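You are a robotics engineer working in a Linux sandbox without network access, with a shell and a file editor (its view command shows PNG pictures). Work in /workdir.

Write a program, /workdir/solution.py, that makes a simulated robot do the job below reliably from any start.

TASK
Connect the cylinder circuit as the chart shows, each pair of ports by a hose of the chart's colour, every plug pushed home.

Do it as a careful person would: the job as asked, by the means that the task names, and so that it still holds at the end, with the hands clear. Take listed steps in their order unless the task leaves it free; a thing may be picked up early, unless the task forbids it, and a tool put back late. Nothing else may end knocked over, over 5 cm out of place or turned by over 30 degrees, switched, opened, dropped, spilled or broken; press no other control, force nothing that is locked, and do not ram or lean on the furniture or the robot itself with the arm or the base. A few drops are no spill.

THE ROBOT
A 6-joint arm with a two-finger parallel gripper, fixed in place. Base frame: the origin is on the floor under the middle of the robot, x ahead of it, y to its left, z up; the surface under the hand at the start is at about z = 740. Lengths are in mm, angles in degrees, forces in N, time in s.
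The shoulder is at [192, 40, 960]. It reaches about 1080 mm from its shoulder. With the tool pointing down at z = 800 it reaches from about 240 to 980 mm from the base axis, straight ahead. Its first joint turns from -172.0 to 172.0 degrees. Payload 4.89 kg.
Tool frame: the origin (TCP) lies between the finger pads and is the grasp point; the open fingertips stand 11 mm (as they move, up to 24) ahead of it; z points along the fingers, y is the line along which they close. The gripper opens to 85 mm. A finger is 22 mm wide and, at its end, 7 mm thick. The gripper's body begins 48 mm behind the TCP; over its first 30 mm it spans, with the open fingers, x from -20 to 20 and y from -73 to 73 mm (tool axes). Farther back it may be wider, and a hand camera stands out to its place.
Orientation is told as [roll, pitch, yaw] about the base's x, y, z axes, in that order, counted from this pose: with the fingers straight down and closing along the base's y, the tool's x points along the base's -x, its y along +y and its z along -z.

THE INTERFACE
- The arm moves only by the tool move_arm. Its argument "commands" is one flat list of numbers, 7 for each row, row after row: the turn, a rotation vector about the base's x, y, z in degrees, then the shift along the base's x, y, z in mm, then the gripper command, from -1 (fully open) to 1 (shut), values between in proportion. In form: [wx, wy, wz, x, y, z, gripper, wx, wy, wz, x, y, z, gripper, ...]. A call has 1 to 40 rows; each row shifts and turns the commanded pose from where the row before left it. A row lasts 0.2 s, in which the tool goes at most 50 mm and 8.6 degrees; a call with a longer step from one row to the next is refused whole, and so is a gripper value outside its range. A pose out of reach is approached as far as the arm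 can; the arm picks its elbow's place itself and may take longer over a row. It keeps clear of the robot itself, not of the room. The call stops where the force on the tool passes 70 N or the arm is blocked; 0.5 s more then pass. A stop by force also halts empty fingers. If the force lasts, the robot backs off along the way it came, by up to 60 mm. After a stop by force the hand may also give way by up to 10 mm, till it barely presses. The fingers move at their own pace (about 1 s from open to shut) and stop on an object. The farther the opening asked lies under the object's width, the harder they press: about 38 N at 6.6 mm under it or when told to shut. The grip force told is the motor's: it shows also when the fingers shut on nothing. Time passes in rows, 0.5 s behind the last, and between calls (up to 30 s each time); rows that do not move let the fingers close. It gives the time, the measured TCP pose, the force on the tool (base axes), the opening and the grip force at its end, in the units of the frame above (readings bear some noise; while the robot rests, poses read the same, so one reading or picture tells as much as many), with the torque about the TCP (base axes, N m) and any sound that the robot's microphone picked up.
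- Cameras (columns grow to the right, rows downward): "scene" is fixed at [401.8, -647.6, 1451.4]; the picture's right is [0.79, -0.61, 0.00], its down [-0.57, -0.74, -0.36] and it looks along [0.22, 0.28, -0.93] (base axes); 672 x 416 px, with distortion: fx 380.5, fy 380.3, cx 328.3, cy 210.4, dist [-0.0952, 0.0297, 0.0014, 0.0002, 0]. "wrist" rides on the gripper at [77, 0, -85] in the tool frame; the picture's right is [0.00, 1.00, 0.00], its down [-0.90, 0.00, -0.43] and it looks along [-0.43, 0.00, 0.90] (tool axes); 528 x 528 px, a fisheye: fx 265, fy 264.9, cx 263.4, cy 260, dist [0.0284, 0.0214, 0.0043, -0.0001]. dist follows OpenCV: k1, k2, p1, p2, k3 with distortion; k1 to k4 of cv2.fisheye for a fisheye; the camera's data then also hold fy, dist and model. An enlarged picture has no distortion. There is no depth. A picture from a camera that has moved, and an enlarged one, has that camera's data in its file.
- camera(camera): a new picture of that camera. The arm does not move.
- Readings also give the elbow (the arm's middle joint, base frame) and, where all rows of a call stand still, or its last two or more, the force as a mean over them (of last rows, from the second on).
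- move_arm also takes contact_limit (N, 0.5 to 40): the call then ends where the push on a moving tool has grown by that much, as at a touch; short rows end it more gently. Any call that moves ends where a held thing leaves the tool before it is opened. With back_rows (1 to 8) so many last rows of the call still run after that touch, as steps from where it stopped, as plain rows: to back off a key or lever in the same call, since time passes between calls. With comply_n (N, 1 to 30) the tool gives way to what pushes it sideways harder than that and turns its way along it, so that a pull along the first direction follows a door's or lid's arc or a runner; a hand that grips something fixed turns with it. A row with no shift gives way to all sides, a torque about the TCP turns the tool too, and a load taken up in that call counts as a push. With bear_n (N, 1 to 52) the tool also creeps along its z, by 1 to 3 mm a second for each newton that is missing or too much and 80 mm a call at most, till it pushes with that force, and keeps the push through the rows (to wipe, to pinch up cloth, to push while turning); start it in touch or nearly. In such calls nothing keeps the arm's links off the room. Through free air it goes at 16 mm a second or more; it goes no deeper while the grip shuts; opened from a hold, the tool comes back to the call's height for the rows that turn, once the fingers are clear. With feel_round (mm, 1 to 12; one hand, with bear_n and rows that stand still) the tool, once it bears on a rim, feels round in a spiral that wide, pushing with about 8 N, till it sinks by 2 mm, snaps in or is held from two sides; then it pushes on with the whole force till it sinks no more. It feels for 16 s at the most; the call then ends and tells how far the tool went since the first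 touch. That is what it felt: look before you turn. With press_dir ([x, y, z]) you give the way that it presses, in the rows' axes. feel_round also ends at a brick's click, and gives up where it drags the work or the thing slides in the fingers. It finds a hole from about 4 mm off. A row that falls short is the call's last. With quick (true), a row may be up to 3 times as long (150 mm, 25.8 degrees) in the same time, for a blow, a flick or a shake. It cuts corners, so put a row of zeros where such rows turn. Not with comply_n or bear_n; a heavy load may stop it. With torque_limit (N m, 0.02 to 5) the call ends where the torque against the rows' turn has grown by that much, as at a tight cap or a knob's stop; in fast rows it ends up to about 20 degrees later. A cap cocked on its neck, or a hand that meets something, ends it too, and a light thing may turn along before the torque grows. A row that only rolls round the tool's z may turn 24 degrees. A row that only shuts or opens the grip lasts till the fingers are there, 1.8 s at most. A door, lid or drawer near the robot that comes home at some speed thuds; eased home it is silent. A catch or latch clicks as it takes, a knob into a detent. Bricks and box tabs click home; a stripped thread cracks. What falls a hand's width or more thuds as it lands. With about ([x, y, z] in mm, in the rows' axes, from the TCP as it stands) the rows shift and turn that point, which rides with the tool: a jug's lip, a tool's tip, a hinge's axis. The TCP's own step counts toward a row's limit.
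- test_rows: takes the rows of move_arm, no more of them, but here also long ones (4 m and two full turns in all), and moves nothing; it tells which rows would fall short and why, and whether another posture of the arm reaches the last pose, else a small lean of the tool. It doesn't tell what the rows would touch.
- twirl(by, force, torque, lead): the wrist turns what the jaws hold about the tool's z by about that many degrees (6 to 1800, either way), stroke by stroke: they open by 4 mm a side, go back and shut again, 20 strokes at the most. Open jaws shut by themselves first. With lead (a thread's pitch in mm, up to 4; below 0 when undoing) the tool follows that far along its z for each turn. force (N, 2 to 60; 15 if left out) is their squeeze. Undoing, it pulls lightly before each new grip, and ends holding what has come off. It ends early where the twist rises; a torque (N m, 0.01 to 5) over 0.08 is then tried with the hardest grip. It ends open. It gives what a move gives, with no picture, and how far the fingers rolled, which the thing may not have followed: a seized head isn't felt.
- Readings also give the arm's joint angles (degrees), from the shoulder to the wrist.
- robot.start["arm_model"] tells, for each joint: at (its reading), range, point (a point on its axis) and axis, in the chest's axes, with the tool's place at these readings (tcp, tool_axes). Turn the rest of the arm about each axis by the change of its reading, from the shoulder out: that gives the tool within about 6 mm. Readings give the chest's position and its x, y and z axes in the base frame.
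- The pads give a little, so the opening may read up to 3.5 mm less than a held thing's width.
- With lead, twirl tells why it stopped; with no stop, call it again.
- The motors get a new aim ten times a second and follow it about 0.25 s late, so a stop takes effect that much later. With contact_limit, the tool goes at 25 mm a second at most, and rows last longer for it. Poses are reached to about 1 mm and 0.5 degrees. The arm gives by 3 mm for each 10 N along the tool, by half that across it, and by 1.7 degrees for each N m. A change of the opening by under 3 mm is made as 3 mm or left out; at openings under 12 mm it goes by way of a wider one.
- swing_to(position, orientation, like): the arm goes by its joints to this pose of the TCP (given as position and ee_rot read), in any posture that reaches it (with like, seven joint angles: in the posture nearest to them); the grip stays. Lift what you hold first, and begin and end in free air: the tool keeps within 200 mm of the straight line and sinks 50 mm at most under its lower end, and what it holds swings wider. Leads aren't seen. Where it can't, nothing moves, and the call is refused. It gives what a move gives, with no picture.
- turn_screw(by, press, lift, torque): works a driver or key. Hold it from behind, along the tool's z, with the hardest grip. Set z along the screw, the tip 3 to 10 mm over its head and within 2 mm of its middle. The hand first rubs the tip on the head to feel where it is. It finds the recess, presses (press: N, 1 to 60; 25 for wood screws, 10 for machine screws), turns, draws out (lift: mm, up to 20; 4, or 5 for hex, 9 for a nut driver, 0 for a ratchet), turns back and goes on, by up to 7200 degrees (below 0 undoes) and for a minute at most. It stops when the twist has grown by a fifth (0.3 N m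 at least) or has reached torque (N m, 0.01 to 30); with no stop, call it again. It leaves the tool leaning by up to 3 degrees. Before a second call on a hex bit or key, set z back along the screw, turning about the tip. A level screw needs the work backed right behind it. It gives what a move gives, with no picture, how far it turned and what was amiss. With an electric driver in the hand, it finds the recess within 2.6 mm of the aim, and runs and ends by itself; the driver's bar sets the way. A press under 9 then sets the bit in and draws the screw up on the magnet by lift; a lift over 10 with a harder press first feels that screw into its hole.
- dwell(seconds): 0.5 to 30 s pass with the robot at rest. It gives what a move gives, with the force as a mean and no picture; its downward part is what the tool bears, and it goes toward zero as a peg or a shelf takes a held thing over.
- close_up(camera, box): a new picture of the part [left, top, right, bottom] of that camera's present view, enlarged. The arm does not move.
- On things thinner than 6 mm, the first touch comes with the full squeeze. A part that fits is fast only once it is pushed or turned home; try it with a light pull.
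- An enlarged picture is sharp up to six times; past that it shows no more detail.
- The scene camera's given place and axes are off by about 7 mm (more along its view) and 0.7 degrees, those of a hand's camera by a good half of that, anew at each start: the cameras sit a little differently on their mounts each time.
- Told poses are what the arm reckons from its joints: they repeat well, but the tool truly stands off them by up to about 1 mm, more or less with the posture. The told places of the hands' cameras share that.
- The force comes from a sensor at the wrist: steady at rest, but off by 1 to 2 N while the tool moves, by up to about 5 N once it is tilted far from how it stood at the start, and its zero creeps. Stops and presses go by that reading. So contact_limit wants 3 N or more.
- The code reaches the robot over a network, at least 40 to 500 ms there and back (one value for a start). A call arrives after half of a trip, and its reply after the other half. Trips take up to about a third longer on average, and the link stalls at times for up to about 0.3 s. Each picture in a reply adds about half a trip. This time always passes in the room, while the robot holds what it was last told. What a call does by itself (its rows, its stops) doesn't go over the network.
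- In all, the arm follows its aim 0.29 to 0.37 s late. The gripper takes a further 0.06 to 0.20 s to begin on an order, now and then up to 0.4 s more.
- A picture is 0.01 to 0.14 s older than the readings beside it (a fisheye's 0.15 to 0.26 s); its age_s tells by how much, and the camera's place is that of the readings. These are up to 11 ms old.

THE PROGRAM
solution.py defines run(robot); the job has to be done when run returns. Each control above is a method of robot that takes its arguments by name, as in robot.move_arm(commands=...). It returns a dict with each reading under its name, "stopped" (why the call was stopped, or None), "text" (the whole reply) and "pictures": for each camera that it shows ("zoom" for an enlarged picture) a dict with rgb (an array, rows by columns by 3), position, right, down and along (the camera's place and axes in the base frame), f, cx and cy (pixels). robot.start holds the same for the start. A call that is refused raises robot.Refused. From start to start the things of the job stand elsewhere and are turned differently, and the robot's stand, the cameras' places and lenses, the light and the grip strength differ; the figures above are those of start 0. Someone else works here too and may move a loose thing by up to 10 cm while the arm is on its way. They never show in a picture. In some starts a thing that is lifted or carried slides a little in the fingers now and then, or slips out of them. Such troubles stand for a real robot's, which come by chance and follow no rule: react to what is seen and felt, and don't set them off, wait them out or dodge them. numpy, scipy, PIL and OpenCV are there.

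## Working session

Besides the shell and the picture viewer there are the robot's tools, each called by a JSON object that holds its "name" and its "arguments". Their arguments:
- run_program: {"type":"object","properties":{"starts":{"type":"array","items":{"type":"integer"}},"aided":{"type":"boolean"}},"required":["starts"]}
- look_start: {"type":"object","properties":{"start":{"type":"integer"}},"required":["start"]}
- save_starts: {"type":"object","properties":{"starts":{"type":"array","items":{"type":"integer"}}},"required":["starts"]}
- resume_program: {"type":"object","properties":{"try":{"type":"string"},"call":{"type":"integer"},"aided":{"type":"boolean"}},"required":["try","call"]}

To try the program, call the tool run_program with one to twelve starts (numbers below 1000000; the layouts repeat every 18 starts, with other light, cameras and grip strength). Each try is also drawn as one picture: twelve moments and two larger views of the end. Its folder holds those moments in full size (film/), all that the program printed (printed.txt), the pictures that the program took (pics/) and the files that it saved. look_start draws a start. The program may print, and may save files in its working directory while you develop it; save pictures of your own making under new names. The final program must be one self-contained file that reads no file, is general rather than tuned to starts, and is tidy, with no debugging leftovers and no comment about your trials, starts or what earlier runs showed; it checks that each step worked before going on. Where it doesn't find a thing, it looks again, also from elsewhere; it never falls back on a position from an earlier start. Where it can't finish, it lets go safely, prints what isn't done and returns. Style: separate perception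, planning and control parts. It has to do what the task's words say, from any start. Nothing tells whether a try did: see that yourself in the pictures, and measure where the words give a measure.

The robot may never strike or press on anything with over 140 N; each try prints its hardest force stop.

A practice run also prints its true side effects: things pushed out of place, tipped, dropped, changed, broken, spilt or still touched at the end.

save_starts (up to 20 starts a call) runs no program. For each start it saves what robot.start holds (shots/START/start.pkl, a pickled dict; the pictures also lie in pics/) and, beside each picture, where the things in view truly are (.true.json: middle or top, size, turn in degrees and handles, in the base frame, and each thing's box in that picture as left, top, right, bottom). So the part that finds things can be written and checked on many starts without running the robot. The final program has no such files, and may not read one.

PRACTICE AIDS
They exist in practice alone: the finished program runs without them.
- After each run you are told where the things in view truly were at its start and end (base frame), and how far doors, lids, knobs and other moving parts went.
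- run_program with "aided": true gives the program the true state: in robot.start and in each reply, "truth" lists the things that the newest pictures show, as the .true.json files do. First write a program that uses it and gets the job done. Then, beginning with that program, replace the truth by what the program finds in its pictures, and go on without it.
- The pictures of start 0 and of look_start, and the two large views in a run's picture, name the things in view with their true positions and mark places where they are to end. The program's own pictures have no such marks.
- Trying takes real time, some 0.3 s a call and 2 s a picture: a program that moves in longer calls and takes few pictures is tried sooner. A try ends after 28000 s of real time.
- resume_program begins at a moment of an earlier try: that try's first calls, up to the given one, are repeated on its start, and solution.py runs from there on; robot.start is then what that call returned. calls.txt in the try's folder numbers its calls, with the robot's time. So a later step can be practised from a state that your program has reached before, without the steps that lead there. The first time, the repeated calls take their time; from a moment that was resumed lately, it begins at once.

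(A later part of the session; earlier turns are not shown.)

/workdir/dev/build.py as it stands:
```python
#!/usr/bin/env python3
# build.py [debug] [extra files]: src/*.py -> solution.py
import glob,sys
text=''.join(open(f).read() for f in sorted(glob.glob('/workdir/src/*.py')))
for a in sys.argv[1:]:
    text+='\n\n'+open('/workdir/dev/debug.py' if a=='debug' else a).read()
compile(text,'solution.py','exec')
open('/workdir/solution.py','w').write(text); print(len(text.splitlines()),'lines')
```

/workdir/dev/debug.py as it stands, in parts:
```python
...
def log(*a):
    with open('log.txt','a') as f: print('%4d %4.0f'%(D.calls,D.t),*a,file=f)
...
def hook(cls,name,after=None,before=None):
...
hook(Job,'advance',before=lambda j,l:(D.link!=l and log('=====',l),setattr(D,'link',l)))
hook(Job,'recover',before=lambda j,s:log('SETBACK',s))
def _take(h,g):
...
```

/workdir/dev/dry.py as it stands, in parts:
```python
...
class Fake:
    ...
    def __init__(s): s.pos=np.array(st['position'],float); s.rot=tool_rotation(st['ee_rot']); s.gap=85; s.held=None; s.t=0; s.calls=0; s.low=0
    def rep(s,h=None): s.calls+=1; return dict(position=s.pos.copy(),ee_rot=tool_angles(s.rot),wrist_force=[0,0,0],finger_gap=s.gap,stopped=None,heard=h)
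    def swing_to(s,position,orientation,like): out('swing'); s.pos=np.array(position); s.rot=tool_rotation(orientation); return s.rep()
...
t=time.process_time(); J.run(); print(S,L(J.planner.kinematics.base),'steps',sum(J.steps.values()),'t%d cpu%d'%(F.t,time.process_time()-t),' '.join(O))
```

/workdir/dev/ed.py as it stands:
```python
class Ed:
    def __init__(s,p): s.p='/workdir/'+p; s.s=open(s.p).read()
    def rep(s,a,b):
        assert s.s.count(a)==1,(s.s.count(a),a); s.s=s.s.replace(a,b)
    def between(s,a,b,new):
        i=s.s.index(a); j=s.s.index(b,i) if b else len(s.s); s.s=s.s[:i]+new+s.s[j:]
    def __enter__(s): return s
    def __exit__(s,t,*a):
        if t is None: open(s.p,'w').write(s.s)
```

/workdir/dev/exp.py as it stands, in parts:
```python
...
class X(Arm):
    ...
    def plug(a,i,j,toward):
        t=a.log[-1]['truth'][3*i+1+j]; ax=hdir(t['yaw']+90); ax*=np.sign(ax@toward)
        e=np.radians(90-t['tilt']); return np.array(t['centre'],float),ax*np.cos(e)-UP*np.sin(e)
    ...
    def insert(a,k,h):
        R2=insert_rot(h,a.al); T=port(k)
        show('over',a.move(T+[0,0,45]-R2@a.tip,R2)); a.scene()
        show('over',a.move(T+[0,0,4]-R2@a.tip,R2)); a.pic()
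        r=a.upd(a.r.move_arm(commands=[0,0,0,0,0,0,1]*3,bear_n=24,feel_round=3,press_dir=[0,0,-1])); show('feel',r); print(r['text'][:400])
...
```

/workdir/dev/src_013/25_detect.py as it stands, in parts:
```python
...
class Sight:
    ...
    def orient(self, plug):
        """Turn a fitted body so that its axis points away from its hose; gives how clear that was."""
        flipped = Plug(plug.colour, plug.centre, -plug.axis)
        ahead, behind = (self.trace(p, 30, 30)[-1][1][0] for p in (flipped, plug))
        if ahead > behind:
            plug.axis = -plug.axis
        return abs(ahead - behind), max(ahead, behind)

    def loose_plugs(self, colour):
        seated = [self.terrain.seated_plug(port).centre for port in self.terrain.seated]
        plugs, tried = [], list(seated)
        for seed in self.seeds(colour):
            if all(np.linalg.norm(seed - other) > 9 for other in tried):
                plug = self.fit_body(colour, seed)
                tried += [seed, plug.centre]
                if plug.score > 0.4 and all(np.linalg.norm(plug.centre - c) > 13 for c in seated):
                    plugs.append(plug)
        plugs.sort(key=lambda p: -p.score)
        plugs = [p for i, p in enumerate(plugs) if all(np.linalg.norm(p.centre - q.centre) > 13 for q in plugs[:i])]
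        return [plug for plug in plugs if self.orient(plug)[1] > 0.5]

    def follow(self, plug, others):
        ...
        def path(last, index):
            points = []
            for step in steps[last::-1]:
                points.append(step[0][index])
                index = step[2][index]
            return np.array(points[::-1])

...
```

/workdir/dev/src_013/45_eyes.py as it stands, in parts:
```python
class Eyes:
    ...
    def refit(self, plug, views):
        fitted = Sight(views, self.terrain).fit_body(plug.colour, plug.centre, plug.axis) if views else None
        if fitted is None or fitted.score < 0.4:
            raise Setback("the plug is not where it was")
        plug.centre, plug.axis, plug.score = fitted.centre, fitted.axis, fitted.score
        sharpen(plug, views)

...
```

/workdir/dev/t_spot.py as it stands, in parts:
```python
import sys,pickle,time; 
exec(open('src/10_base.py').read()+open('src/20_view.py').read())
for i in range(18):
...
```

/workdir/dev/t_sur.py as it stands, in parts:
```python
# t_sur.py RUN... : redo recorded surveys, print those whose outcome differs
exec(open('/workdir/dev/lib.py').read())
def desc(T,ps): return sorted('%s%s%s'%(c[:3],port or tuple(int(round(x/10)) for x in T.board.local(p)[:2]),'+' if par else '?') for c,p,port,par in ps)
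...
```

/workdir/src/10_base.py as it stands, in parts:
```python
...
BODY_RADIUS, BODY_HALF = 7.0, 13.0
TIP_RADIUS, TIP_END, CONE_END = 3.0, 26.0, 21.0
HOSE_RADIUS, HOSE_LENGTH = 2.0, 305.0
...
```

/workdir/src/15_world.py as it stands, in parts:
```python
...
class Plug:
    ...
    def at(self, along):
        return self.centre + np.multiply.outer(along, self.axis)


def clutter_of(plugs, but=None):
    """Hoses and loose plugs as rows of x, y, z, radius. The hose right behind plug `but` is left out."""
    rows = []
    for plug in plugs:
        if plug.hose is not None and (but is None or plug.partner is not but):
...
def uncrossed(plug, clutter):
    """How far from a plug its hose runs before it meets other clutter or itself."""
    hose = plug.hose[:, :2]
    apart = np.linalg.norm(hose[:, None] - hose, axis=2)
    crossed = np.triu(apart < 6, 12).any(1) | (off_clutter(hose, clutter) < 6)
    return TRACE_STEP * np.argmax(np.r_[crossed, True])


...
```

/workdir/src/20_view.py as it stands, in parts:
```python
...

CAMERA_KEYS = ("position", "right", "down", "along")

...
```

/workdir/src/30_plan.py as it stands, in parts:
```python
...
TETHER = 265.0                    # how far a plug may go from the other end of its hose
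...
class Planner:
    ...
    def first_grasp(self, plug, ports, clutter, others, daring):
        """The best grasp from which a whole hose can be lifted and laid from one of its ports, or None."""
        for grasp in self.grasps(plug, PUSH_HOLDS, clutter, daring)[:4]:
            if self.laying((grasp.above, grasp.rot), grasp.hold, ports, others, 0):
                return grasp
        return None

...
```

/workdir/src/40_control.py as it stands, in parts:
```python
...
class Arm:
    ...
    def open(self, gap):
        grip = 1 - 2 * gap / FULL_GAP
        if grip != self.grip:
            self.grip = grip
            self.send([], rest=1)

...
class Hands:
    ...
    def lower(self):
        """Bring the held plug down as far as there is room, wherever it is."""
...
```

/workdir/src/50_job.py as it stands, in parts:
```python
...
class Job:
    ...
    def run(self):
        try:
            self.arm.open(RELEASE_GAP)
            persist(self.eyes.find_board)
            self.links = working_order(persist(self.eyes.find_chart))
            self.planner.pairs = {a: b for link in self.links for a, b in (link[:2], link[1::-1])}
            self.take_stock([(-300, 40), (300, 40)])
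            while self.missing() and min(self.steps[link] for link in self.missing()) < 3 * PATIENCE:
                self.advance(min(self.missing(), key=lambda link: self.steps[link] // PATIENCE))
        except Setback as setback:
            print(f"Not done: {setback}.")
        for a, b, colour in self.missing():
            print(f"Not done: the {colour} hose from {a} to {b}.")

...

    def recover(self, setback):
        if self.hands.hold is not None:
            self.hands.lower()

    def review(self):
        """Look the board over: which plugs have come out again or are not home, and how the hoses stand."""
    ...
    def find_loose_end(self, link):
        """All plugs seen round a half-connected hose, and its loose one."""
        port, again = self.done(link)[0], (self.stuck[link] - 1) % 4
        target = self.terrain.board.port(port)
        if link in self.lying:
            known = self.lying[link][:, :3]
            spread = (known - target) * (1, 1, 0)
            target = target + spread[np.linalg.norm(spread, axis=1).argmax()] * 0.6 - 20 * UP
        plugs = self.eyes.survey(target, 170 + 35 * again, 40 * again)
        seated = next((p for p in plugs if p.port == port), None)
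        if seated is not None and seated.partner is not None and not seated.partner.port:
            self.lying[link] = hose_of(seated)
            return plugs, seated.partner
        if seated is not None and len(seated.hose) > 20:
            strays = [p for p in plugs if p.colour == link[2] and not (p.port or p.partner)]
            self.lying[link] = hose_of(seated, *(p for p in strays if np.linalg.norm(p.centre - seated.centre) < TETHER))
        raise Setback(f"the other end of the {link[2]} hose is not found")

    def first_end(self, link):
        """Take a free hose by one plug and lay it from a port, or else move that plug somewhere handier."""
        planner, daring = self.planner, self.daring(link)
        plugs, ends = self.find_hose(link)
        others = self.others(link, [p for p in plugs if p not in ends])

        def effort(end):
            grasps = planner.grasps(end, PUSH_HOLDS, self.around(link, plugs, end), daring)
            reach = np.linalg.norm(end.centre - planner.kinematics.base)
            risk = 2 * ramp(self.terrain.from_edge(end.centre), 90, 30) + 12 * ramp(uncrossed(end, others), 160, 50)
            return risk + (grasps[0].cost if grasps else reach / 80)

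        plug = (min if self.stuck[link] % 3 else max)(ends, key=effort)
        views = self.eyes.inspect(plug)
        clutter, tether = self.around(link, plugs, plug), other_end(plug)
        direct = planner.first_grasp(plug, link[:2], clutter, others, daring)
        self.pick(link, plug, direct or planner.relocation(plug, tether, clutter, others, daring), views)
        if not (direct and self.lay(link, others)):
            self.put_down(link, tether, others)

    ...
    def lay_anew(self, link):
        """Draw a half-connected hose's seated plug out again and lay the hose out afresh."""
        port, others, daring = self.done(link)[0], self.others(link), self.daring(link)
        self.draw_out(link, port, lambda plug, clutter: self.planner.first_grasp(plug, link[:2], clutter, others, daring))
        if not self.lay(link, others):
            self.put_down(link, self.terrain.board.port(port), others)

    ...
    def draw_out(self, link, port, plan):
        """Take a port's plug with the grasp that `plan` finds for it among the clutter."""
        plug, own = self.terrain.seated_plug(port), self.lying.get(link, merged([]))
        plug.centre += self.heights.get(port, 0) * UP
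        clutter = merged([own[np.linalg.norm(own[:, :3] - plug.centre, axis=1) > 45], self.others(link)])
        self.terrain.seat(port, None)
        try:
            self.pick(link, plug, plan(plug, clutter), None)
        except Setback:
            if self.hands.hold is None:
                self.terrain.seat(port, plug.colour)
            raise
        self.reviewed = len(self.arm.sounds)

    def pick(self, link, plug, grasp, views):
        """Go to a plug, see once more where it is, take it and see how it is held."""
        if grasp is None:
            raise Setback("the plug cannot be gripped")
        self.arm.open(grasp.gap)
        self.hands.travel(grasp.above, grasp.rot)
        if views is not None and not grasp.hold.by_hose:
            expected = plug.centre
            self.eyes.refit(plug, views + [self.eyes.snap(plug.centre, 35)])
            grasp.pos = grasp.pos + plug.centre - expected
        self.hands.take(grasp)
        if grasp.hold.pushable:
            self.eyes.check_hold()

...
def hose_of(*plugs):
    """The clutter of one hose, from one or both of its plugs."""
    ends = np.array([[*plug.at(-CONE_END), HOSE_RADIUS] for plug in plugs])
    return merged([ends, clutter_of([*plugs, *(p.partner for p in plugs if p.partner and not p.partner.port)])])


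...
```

```bash
cd /workdir && cat > /tmp/e2.py <<'EOF'
import sys; sys.path.insert(0,'/workdir/dev')
from ed import Ed
with Ed('src/50_job.py') as e:
    e.rep('''        direct = planner.first_grasp(plug, link[:2], clutter, others, daring)
''','''        free = uncrossed(plug, others) > 55 or daring > 1
        direct = free and planner.first_grasp(plug, link[:2], clutter, others, daring)
''')
with Ed('src/25_detect.py') as e:
    e.rep("plug.score > 0.4 and","plug.score > PLUG_SCORE and")
with Ed('src/45_eyes.py') as e:
    e.rep("fitted.score < 0.4","fitted.score < PLUG_SCORE")
with Ed('src/20_view.py') as e:
    e.rep('CAMERA_KEYS = ','PLUG_SCORE = 0.33                 # the least fit of a plug; one that touches its like shows only one flank\nCAMERA_KEYS = ')
EOF
python3 /tmp/e2.py; export OMP_NUM_THREADS=1; (python3 dev/t_sur.py 013_start24 013_start28 > /tmp/a.txt &  python3 dev/t_sur.py 013_start25 012_start14 012_start17 > /tmp/b.txt; wait); cat /tmp/a.txt /tmp/b.txt | cut -c1-170
```

```text
start24 127 OLD bla(26, 8)? NEW bla(26, 10)+ bla(26, 8)+
start24 193 OLD blu(21, -11)? NEW blu(21, -11)+ blu(24, -14)+ yel(27, 1)?
start24 442 OLD NEW yel(37, 1)+ yel(39, -1)+
start24 490 OLD yel(20, 6)? NEW yel(20, 6)+ yel(23, 6)+
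start24 514 OLD NEW bla(7, 7)?
start24 548 OLD yelvalve 12? NEW yel(6, 1)+ yelvalve 12+
start24 555 OLD NEW yel(7, 1)?
start24 661 OLD NEW blu(15, -3)?
start24 743 OLD yel(-14, 2)+ NEW yel(-12, 7)+ yel(-14, 2)? yel(-14, 2)?
start24 761 OLD NEW bla(8, 13)? yel(7, 2)?
start24 767 OLD yel(-8, 3)? NEW yel(-8, 2)+ yel(-8, 3)+
start24 812 OLD yel(-13, 7)? yel(-14, 2)? NEW yel(-11, 6)+ yel(-11, 9)+ yel(-13, 6)+ yel(-13, 7)+
start24 818 OLD NEW yel(-10, 10)+ yel(-11, 7)+ yel(-12, 11)+ yel(-14, 4)+
start24 824 OLD bluvalve 1? NEW blu(8, -4)+ bluvalve 1+
start24 836 OLD bluvalve 1? NEW blu(7, -2)+ blu(7, -4)+ blu(8, -3)+ bluvalve 1+ yel(-14, 2)? yel(-7, 2)?
start24 842 OLD NEW blu(8, -2)+ blu(8, -4)+
start24 885 OLD bluP2? bluP3? NEW blu(6, -2)+ blu(9, -3)+ bluP2+ bluP3+
start24 909 OLD NEW yel(-12, 6)? yel(-12, 7)? yel(-12, 8)? yel(-14, 2)?
start24 915 OLD yel(-14, 5)? NEW bla(-11, 10)? yel(-10, 10)+ yel(-12, 7)+ yel(-14, 4)+ yel(-14, 5)+
start24 927 OLD NEW bla(8, 8)?
start24 933 OLD yel(8, -5)? NEW blu(7, -3)+ blu(8, -3)+ yel(-14, 2)? yel(-3, -6)+ yel(8, -5)+
start24 939 OLD yel(-5, 1)? NEW yel(-1, -5)+ yel(-5, 1)+ yel(-5, 1)?
start24 950 OLD bluvalve 1? yelvalve 14+ NEW blu(-3, -3)+ bluvalve 1+ yel(-5, 1)+ yelvalve 14?
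start24 998 OLD blu(5, -2)+ yel(6, -5)? NEW blu(3, -3)+ yel(-1, -3)+ yel(6, -5)+
start24 1021 OLD NEW blu(1, 0)? yel(-10, -2)?
start24 1069 OLD bluP3+ NEW blu(0, 0)? blu(5, -3)+ bluP3?
013_start24 63 surveys
start28 214 OLD NEW blu(28, -10)? yel(26, -3)?
start28 571 OLD NEW bla(24, 20)?
start28 668 OLD NEW yel(-14, 2)?
start28 798 OLD NEW bla(-11, 6)+ bla(-12, 5)+
start28 897 OLD bla(4, 14)? bla(8, 17)? blured 1? NEW bla(3, 14)+ bla(8, 17)+ blu(-1, 1)? blu(7, 0)+ blured 1+
start28 904 OLD NEW bla(8, 16)?
start28 933 OLD blaB+ NEW bla(9, 13)+ blaB?
start28 978 OLD bluP2? yelgreen 2+ NEW blu(-5, 0)+ bluP2+ yel(-8, 3)+ yelgreen 2?
013_start28 33 surveys
start25 67 OLD NEW yel(-23, 0)?
start25 183 OLD NEW bla(-3, 6)+ bla(1, 15)+ yel(34, 1)?
start25 448 OLD bla(10, 11)+ NEW bla(10, 11)? bla(3, 8)+
start25 506 OLD NEW yel(-14, 1)?
start25 538 OLD yelgreen 2? NEW yel(-14, 2)+ yelgreen 2+
013_start25 21 surveys
start14 162 OLD bla(24, 13)? blaB? NEW bla(24, 13)+ blaB+
start14 170 OLD bla(24, 13)? blaB? NEW bla(24, 13)+ blaB+
start14 177 OLD bla(24, 13)? blaB? NEW bla(24, 13)+ blaB+
start14 206 OLD bla(21, 13)? blaB? NEW bla(21, 13)+ blaB+
start14 214 OLD bla(21, 13)? blaB? NEW bla(21, 13)+ blaB+
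start14 221 OLD blu(-22, -11)? NEW blu(-22, -11)+ blu(-24, -12)+
start14 324 OLD bla(21, 13)? blaB? NEW bla(21, 13)+ blaB+
start14 479 OLD NEW yel(14, 2)+ yel(15, 11)+
start14 547 OLD yelvalve 14+ NEW yel(-8, -3)+ yelvalve 14?
start14 616 OLD yelred 2? NEW yel(14, 2)+ yelred 2+
start14 700 OLD bla(21, 13)? blaB? NEW bla(21, 13)+ blaB+ yel(12, 5)?
start14 714 OLD bluvalve 1? NEW blu(-8, -2)+ bluvalve 1+
start14 743 OLD yel(12, 5)? NEW yel(10, 12)+ yel(10, 8)+ yel(10, 9)+ yel(12, 4)+ yel(12, 5)+ yel(13, 2)+
012_start14 31 surveys
start17 30 OLD NEW yel(30, -2)+ yel(33, -3)+
start17 36 OLD NEW yel(-31, 0)?
start17 103 OLD NEW yel(31, -2)+ yel(32, -2)+
start17 133 OLD yel(27, 1)+ NEW yel(27, 1)? yel(31, -2)+
start17 141 OLD blaB? NEW bla(23, 26)+ blaB+
start17 206 OLD bla(22, 10)+ NEW bla(23, 12)+
start17 238 OLD NEW blu(-29, -9)?
start17 394 OLD yel(29, 2)? NEW yel(29, 2)+ yel(32, 1)+
start17 440 OLD yel(31, 1)? NEW
start17 652 OLD bluP1+ NEW blu(-7, -3)+ bluP1?
012_start17 24 surveys
```

```bash
cd /workdir && cat > /tmp/e3.py <<'EOF'
import sys; sys.path.insert(0,'/workdir/dev')
from ed import Ed
with Ed('src/25_detect.py') as e:
    e.rep("plug.score > PLUG_SCORE and","plug.score > HALF_FIT and")
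    e.rep('''        return [plug for plug in plugs if self.orient(plug)[1] > 0.5]
''','''        clear = [plug for plug in plugs if plug.score > FULL_FIT]
        plugs = [p for p in plugs if p in clear or any(p.flanks(q) for q in clear)]
        return [plug for plug in plugs if self.orient(plug)[1] > 0.5]
''')
with Ed('src/45_eyes.py') as e:
    e.rep("PLUG_SCORE","HALF_FIT")
with Ed('src/20_view.py') as e:
    e.rep('PLUG_SCORE = 0.33                 # the least fit of a plug; one that touches its like shows only one flank\n',
          'FULL_FIT, HALF_FIT = 0.4, 0.32    # the least score of a plug, and of one that lies against its like\n')
with Ed('src/15_world.py') as e:
    e.rep('''        return self.centre + np.multiply.outer(along, self.axis)
''','''        return self.centre + np.multiply.outer(along, self.axis)

    def flanks(self, other):
        """Whether it lies side by side with another plug."""
        offset = self.centre - other.centre
        return 12 < np.linalg.norm(np.cross(offset, other.axis)) < 21 and abs(offset @ other.axis) < 20
''')
EOF
python3 /tmp/e3.py; export OMP_NUM_THREADS=1; (python3 dev/t_sur.py 013_start24 > /tmp/a.txt &  (python3 dev/t_sur.py 013_start25 > /tmp/b.txt; python3 dev/dry.py 18 2>&1 | tail -4 >> /tmp/b.txt); wait); cat /tmp/a.txt /tmp/b.txt | cut -c1-170
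```

```text
start24 127 OLD bla(26, 8)? NEW bla(26, 10)+ bla(26, 8)+
start24 193 OLD NEW bla(26, 9)?
start24 812 OLD yel(-13, 7)? NEW yel(-11, 6)+ yel(-13, 7)+
start24 842 OLD NEW blu(8, -2)+ blu(8, -4)+
start24 939 OLD yel(-5, 1)? NEW yel(-1, -5)+ yel(-5, 1)+ yel(-5, 1)?
start24 950 OLD yelvalve 14+ NEW yel(-5, 1)+ yelvalve 14?
013_start24 63 surveys
013_start25 21 surveys
  File "/workdir/dev/dry.py", line 5, in <module>
    st=pickle.load(open(f'/workdir/shots/{S}/start.pkl','rb')); B=spot_board(View(st['pictures']['scene'])) or spot_board(View(st['pictures']['wrist']))
                   ~~~~^^^^^^^^^^^^^^^^^^^^^^^^^^^^^^^^^^^^^^
FileNotFoundError: [Errno 2] No such file or directory: '/workdir/shots/18/start.pkl'
```

```bash
cd /workdir && cat > /tmp/e4.py <<'EOF'
import sys; sys.path.insert(0,'/workdir/dev')
from ed import Ed
with Ed('src/50_job.py') as e:
    e.rep('''        except Setback as setback:
            self.recover(setback)
        self.hands.let_go''','''        except Setback:
            if self.hands.hold is not None:
                self.hands.lower()
        self.hands.let_go''')
    e.rep('''    def recover(self, setback):
        if self.hands.hold is not None:
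            self.hands.lower()

''','')
    e.rep('''            strays = [p for p in plugs if p.colour == link[2] and not (p.port or p.partner)]
            self.lying[link] = hose_of(seated, *(p for p in strays if np.linalg.norm(p.centre - seated.centre) < TETHER))
''','''            strays = [p for p in plugs if p.colour == link[2] and not (p.port or p.partner)
                      and np.linalg.norm(p.centre - seated.centre) < TETHER]
            self.lying[link] = hose_of(seated, *strays)
''')
    e.rep('''        self.draw_out(link, port, lambda plug, clutter: self.planner.first_grasp(plug, link[:2], clutter, others, daring))
''','''        self.draw_out(link, port,
                      lambda plug, clutter: self.planner.first_grasp(plug, link[:2], clutter, others, daring))
''')
with Ed('dev/debug.py') as e:
    e.rep("hook(Job,'recover',before=lambda j,s:log('SETBACK',s))","Setback.__init__=lambda s,m:log('SETBACK',m)")
EOF
python3 /tmp/e4.py; cat > dev/lint.py <<'EOF'
import ast,re,collections,glob
src=''.join(open(f).read() for f in sorted(glob.glob('/workdir/src/*.py'))); t=ast.parse(src)
for i,l in enumerate(src.split('\n'),1):
    if len(l)>120 or l!=l.rstrip(): print('long',i,len(l),l[:60])
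words=collections.Counter(re.findall(r'\w+',src))
for n in ast.walk(t):
    if isinstance(n,(ast.FunctionDef,ast.ClassDef)) and words[n.name]<2 and n.name!='run': print('unused',n.name)
    if isinstance(n,ast.FunctionDef):
        loads={x.id for x in ast.walk(n) if isinstance(x,ast.Name) and isinstance(x.ctx,ast.Load)}
        for x in ast.walk(n):
            if isinstance(x,ast.Name) and isinstance(x.ctx,ast.Store) and x.id not in loads and x.id!='_': print('local',n.name,x.id)
            if isinstance(x,ast.arg) and x.arg not in loads and x.arg!='self': print('arg',n.name,x.arg)
    if isinstance(n,ast.Attribute) and isinstance(n.ctx,ast.Store) and words[n.attr]<2: print('attr',n.attr)
for n in t.body:
    if isinstance(n,ast.Assign):
        for x in ast.walk(n.targets[0]):
            if isinstance(x,ast.Name) and words[x.id]<2: print('const',x.id)
    if isinstance(n,(ast.Import,ast.ImportFrom)):
        for a in n.names:
            if words[a.asname or a.name]<2: print('import',a.name)
EOF
python3 dev/lint.py; export OMP_NUM_THREADS=1; (for s in 0 6 12 17; do python3 dev/dry.py $s 2>&1 | tail -1; done > /tmp/a.txt & for s in 3 7 10 14; do python3 dev/dry.py $s 2>&1 | tail -1; done > /tmp/b.txt; wait); cut -c1-200 /tmp/a.txt /tmp/b.txt; python3 dev/build.py debug
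```

```text
arg pick link
const TIP_RADIUS
AttributeError: type object 'Job' has no attribute 'recover'
AttributeError: type object 'Job' has no attribute 'recover'
AttributeError: type object 'Job' has no attribute 'recover'
AttributeError: type object 'Job' has no attribute 'recover'
AttributeError: type object 'Job' has no attribute 'recover'
AttributeError: type object 'Job' has no attribute 'recover'
AttributeError: type object 'Job' has no attribute 'recover'
AttributeError: type object 'Job' has no attribute 'recover'
2194 lines
```

```bash
cd /workdir && grep -n recover dev/dry.py | cut -c1-200; sed -i 's/self.pick(link, plug,/self.pick(plug,/; s/def pick(self, link, plug,/def pick(self, plug,/' src/50_job.py; sed -i 's/^TIP_RADIUS, TIP_END, CONE_END = 3.0, 26.0, 21.0/TIP_END, CONE_END = 26.0, 21.0/' src/10_base.py; grep -n "pick" dev/dry.py dev/debug.py | cut -c1-160
```

```text
84:_rc=Job.recover; Job.recover=lambda j,s:(out('!!',s),_rc(j,s))
dev/dry.py:5:st=pickle.load(open(f'/workdir/shots/{S}/start.pkl','rb')); B=spot_board(View(st['pictures']['scene'])) or spot_board(View(st['pictures']['wrist'])
dev/debug.py:2:import pickle, time, traceback, functools
dev/debug.py:94:        log('END cpu %.0f'%(time.process_time()-D.cpu),'missing',job.missing()); pickle.dump(D.rec,open('rec.pkl','wb'))
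```

```bash
cd /workdir && sed -i "84s/.*/Setback.__init__=lambda s,m:out('!!',m)/" dev/dry.py; python3 dev/lint.py; export OMP_NUM_THREADS=1; (for s in 0 6 12 17; do python3 dev/dry.py $s 2>&1 | tail -1; done > /tmp/a.txt & for s in 3 7 10 14; do python3 dev/dry.py $s 2>&1 | tail -1; done > /tmp/b.txt; wait); cut -c1-260 /tmp/a.txt /tmp/b.txt; python3 dev/build.py debug
```

```text
KeyError: 'wrist_torque'
KeyError: 'wrist_torque'
KeyError: 'wrist_torque'
KeyError: 'wrist_torque'
KeyError: 'wrist_torque'
KeyError: 'wrist_torque'
KeyError: 'wrist_torque'
KeyError: 'wrist_torque'
2194 lines
```

```bash
cd /workdir && grep -n "wrist_force" dev/dry.py | cut -c1-220; sed -i "s/wrist_force=/wrist_torque=[0,0,0],wrist_force=/; s/'wrist_force':/'wrist_torque':[0,0,0],'wrist_force':/" dev/dry.py; python3 -c "
import pickle; print(list(pickle.load(open('shots/0/start.pkl','rb'))))"; export OMP_NUM_THREADS=1; (for s in 0 6 12 17; do python3 dev/dry.py $s 2>&1 | tail -1; done > /tmp/a.txt & for s in 3 7 10 14; do python3 dev/dry.py $s 2>&1 | tail -1; done > /tmp/b.txt; wait); cut -c1-260 /tmp/a.txt /tmp/b.txt
```

```text
29:    def rep(s,h=None): s.calls+=1; return dict(position=s.pos.copy(),ee_rot=tool_angles(s.rot),wrist_force=[0,0,0],finger_gap=s.gap,stopped=None,heard=h)
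['stopped', 'text', 't', 'position', 'ee_rot', 'wrist_force', 'wrist_torque', 'finger_gap', 'finger_force', 'joint angles', 'elbow', 'chest position', 'chest axes', 'pictures', 'arm_model']
0 (127, -567) steps 17 t1221 cpu31 PUT (-340, 159) !! the fingers did not shut on the plug alone PUT (-380, 179) | A phi175 tw39 (-285, 147)  h-44  valve 4 h-95  | B phi5 tw-20 (248, 139)  h-154  valve 2 h-54  | valve 1 phi24 tw-20 (166, 69)  h-134  P2 h-34  |
6 (94, -575) steps 14 t1087 cpu25 | A phi-175 tw19 (-302, 106)  h-14  valve 4 h-105  | B phi5 tw-20 (281, 167)  h-154  valve 2 h-54  | valve 1 phi24 tw-20 (194, 53)  h-134  P2 h-34  | valve 14 phi145 tw39 (-206, 129)  h-74  green 2 h-155  | valve 12 phi35 tw-3
12 (160, -726) steps 14 t1100 cpu26 ROOM -inf pick/travel swing | valve 4 phi145 tw-19 (-194, 150)  h-15  A h-154  ROOM -inf advance/let_go | B phi15 tw0 (284, 203)  h-164  valve 2 h-54  | P2 phi-175 tw0 (-213, -73)  h4  valve 1 h-165  | green 2 phi-165 tw40 (
17 (163, -554) steps 14 t1092 cpu27 | A phi165 tw0 (-311, 173)  h-14  valve 4 h-125  | B phi5 tw-20 (281, 167)  h-154  valve 2 h-54  | valve 1 phi24 tw-19 (194, 53)  h-135  P2 h-34  | valve 14 phi145 tw40 (-206, 129)  h-75  green 2 h-155  | valve 12 phi35 tw-4
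3 (71, -575) steps 14 t1084 cpu25 | valve 4 phi145 tw-20 (-194, 150)  h-14  A h174  | B phi5 tw-20 (281, 167)  h-154  valve 2 h-54  | valve 1 phi24 tw-19 (194, 53)  h-135  P2 h-34  | valve 14 phi145 tw40 (-206, 129)  h-75  green 2 h-155  | valve 12 phi35 tw-40
7 (126, -554) steps 14 t1077 cpu26 | valve 4 phi145 tw-19 (-194, 150)  h-15  A h174  | B phi5 tw-20 (281, 167)  h-154  valve 2 h-54  | valve 1 phi24 tw-19 (194, 53)  h-135  P2 h-35  | valve 14 phi145 tw40 (-206, 129)  h-75  green 2 h-155  | valve 12 phi35 tw-3
10 (48, -612) steps 14 t1084 cpu27 | valve 4 phi145 tw-20 (-194, 150)  h-14  A h174  | B phi5 tw-20 (281, 167)  h-154  valve 2 h-54  | P2 phi-175 tw0 (-213, -73)  h4  valve 1 h-165  | green 2 phi-165 tw40 (-313, -20)  h-25  valve 14 h-74  | valve 12 phi35 tw-3
14 (218, -504) steps 15 t1135 cpu29 PUT (-379, 100) | A phi175 tw39 (-301, 153)  h-44  valve 4 h-115  | B phi5 tw-19 (279, 141)  h-155  valve 2 h-64  | valve 1 phi24 tw-20 (149, 70)  h-134  P2 h-14  | valve 14 phi145 tw40 (-215, 121)  h-75  green 2 h-165  | va
```

```bash
cd /workdir && python3 dev/build.py debug && rm -rf dev/src_019 && cp -r src dev/src_019
```

```text
2194 lines
```

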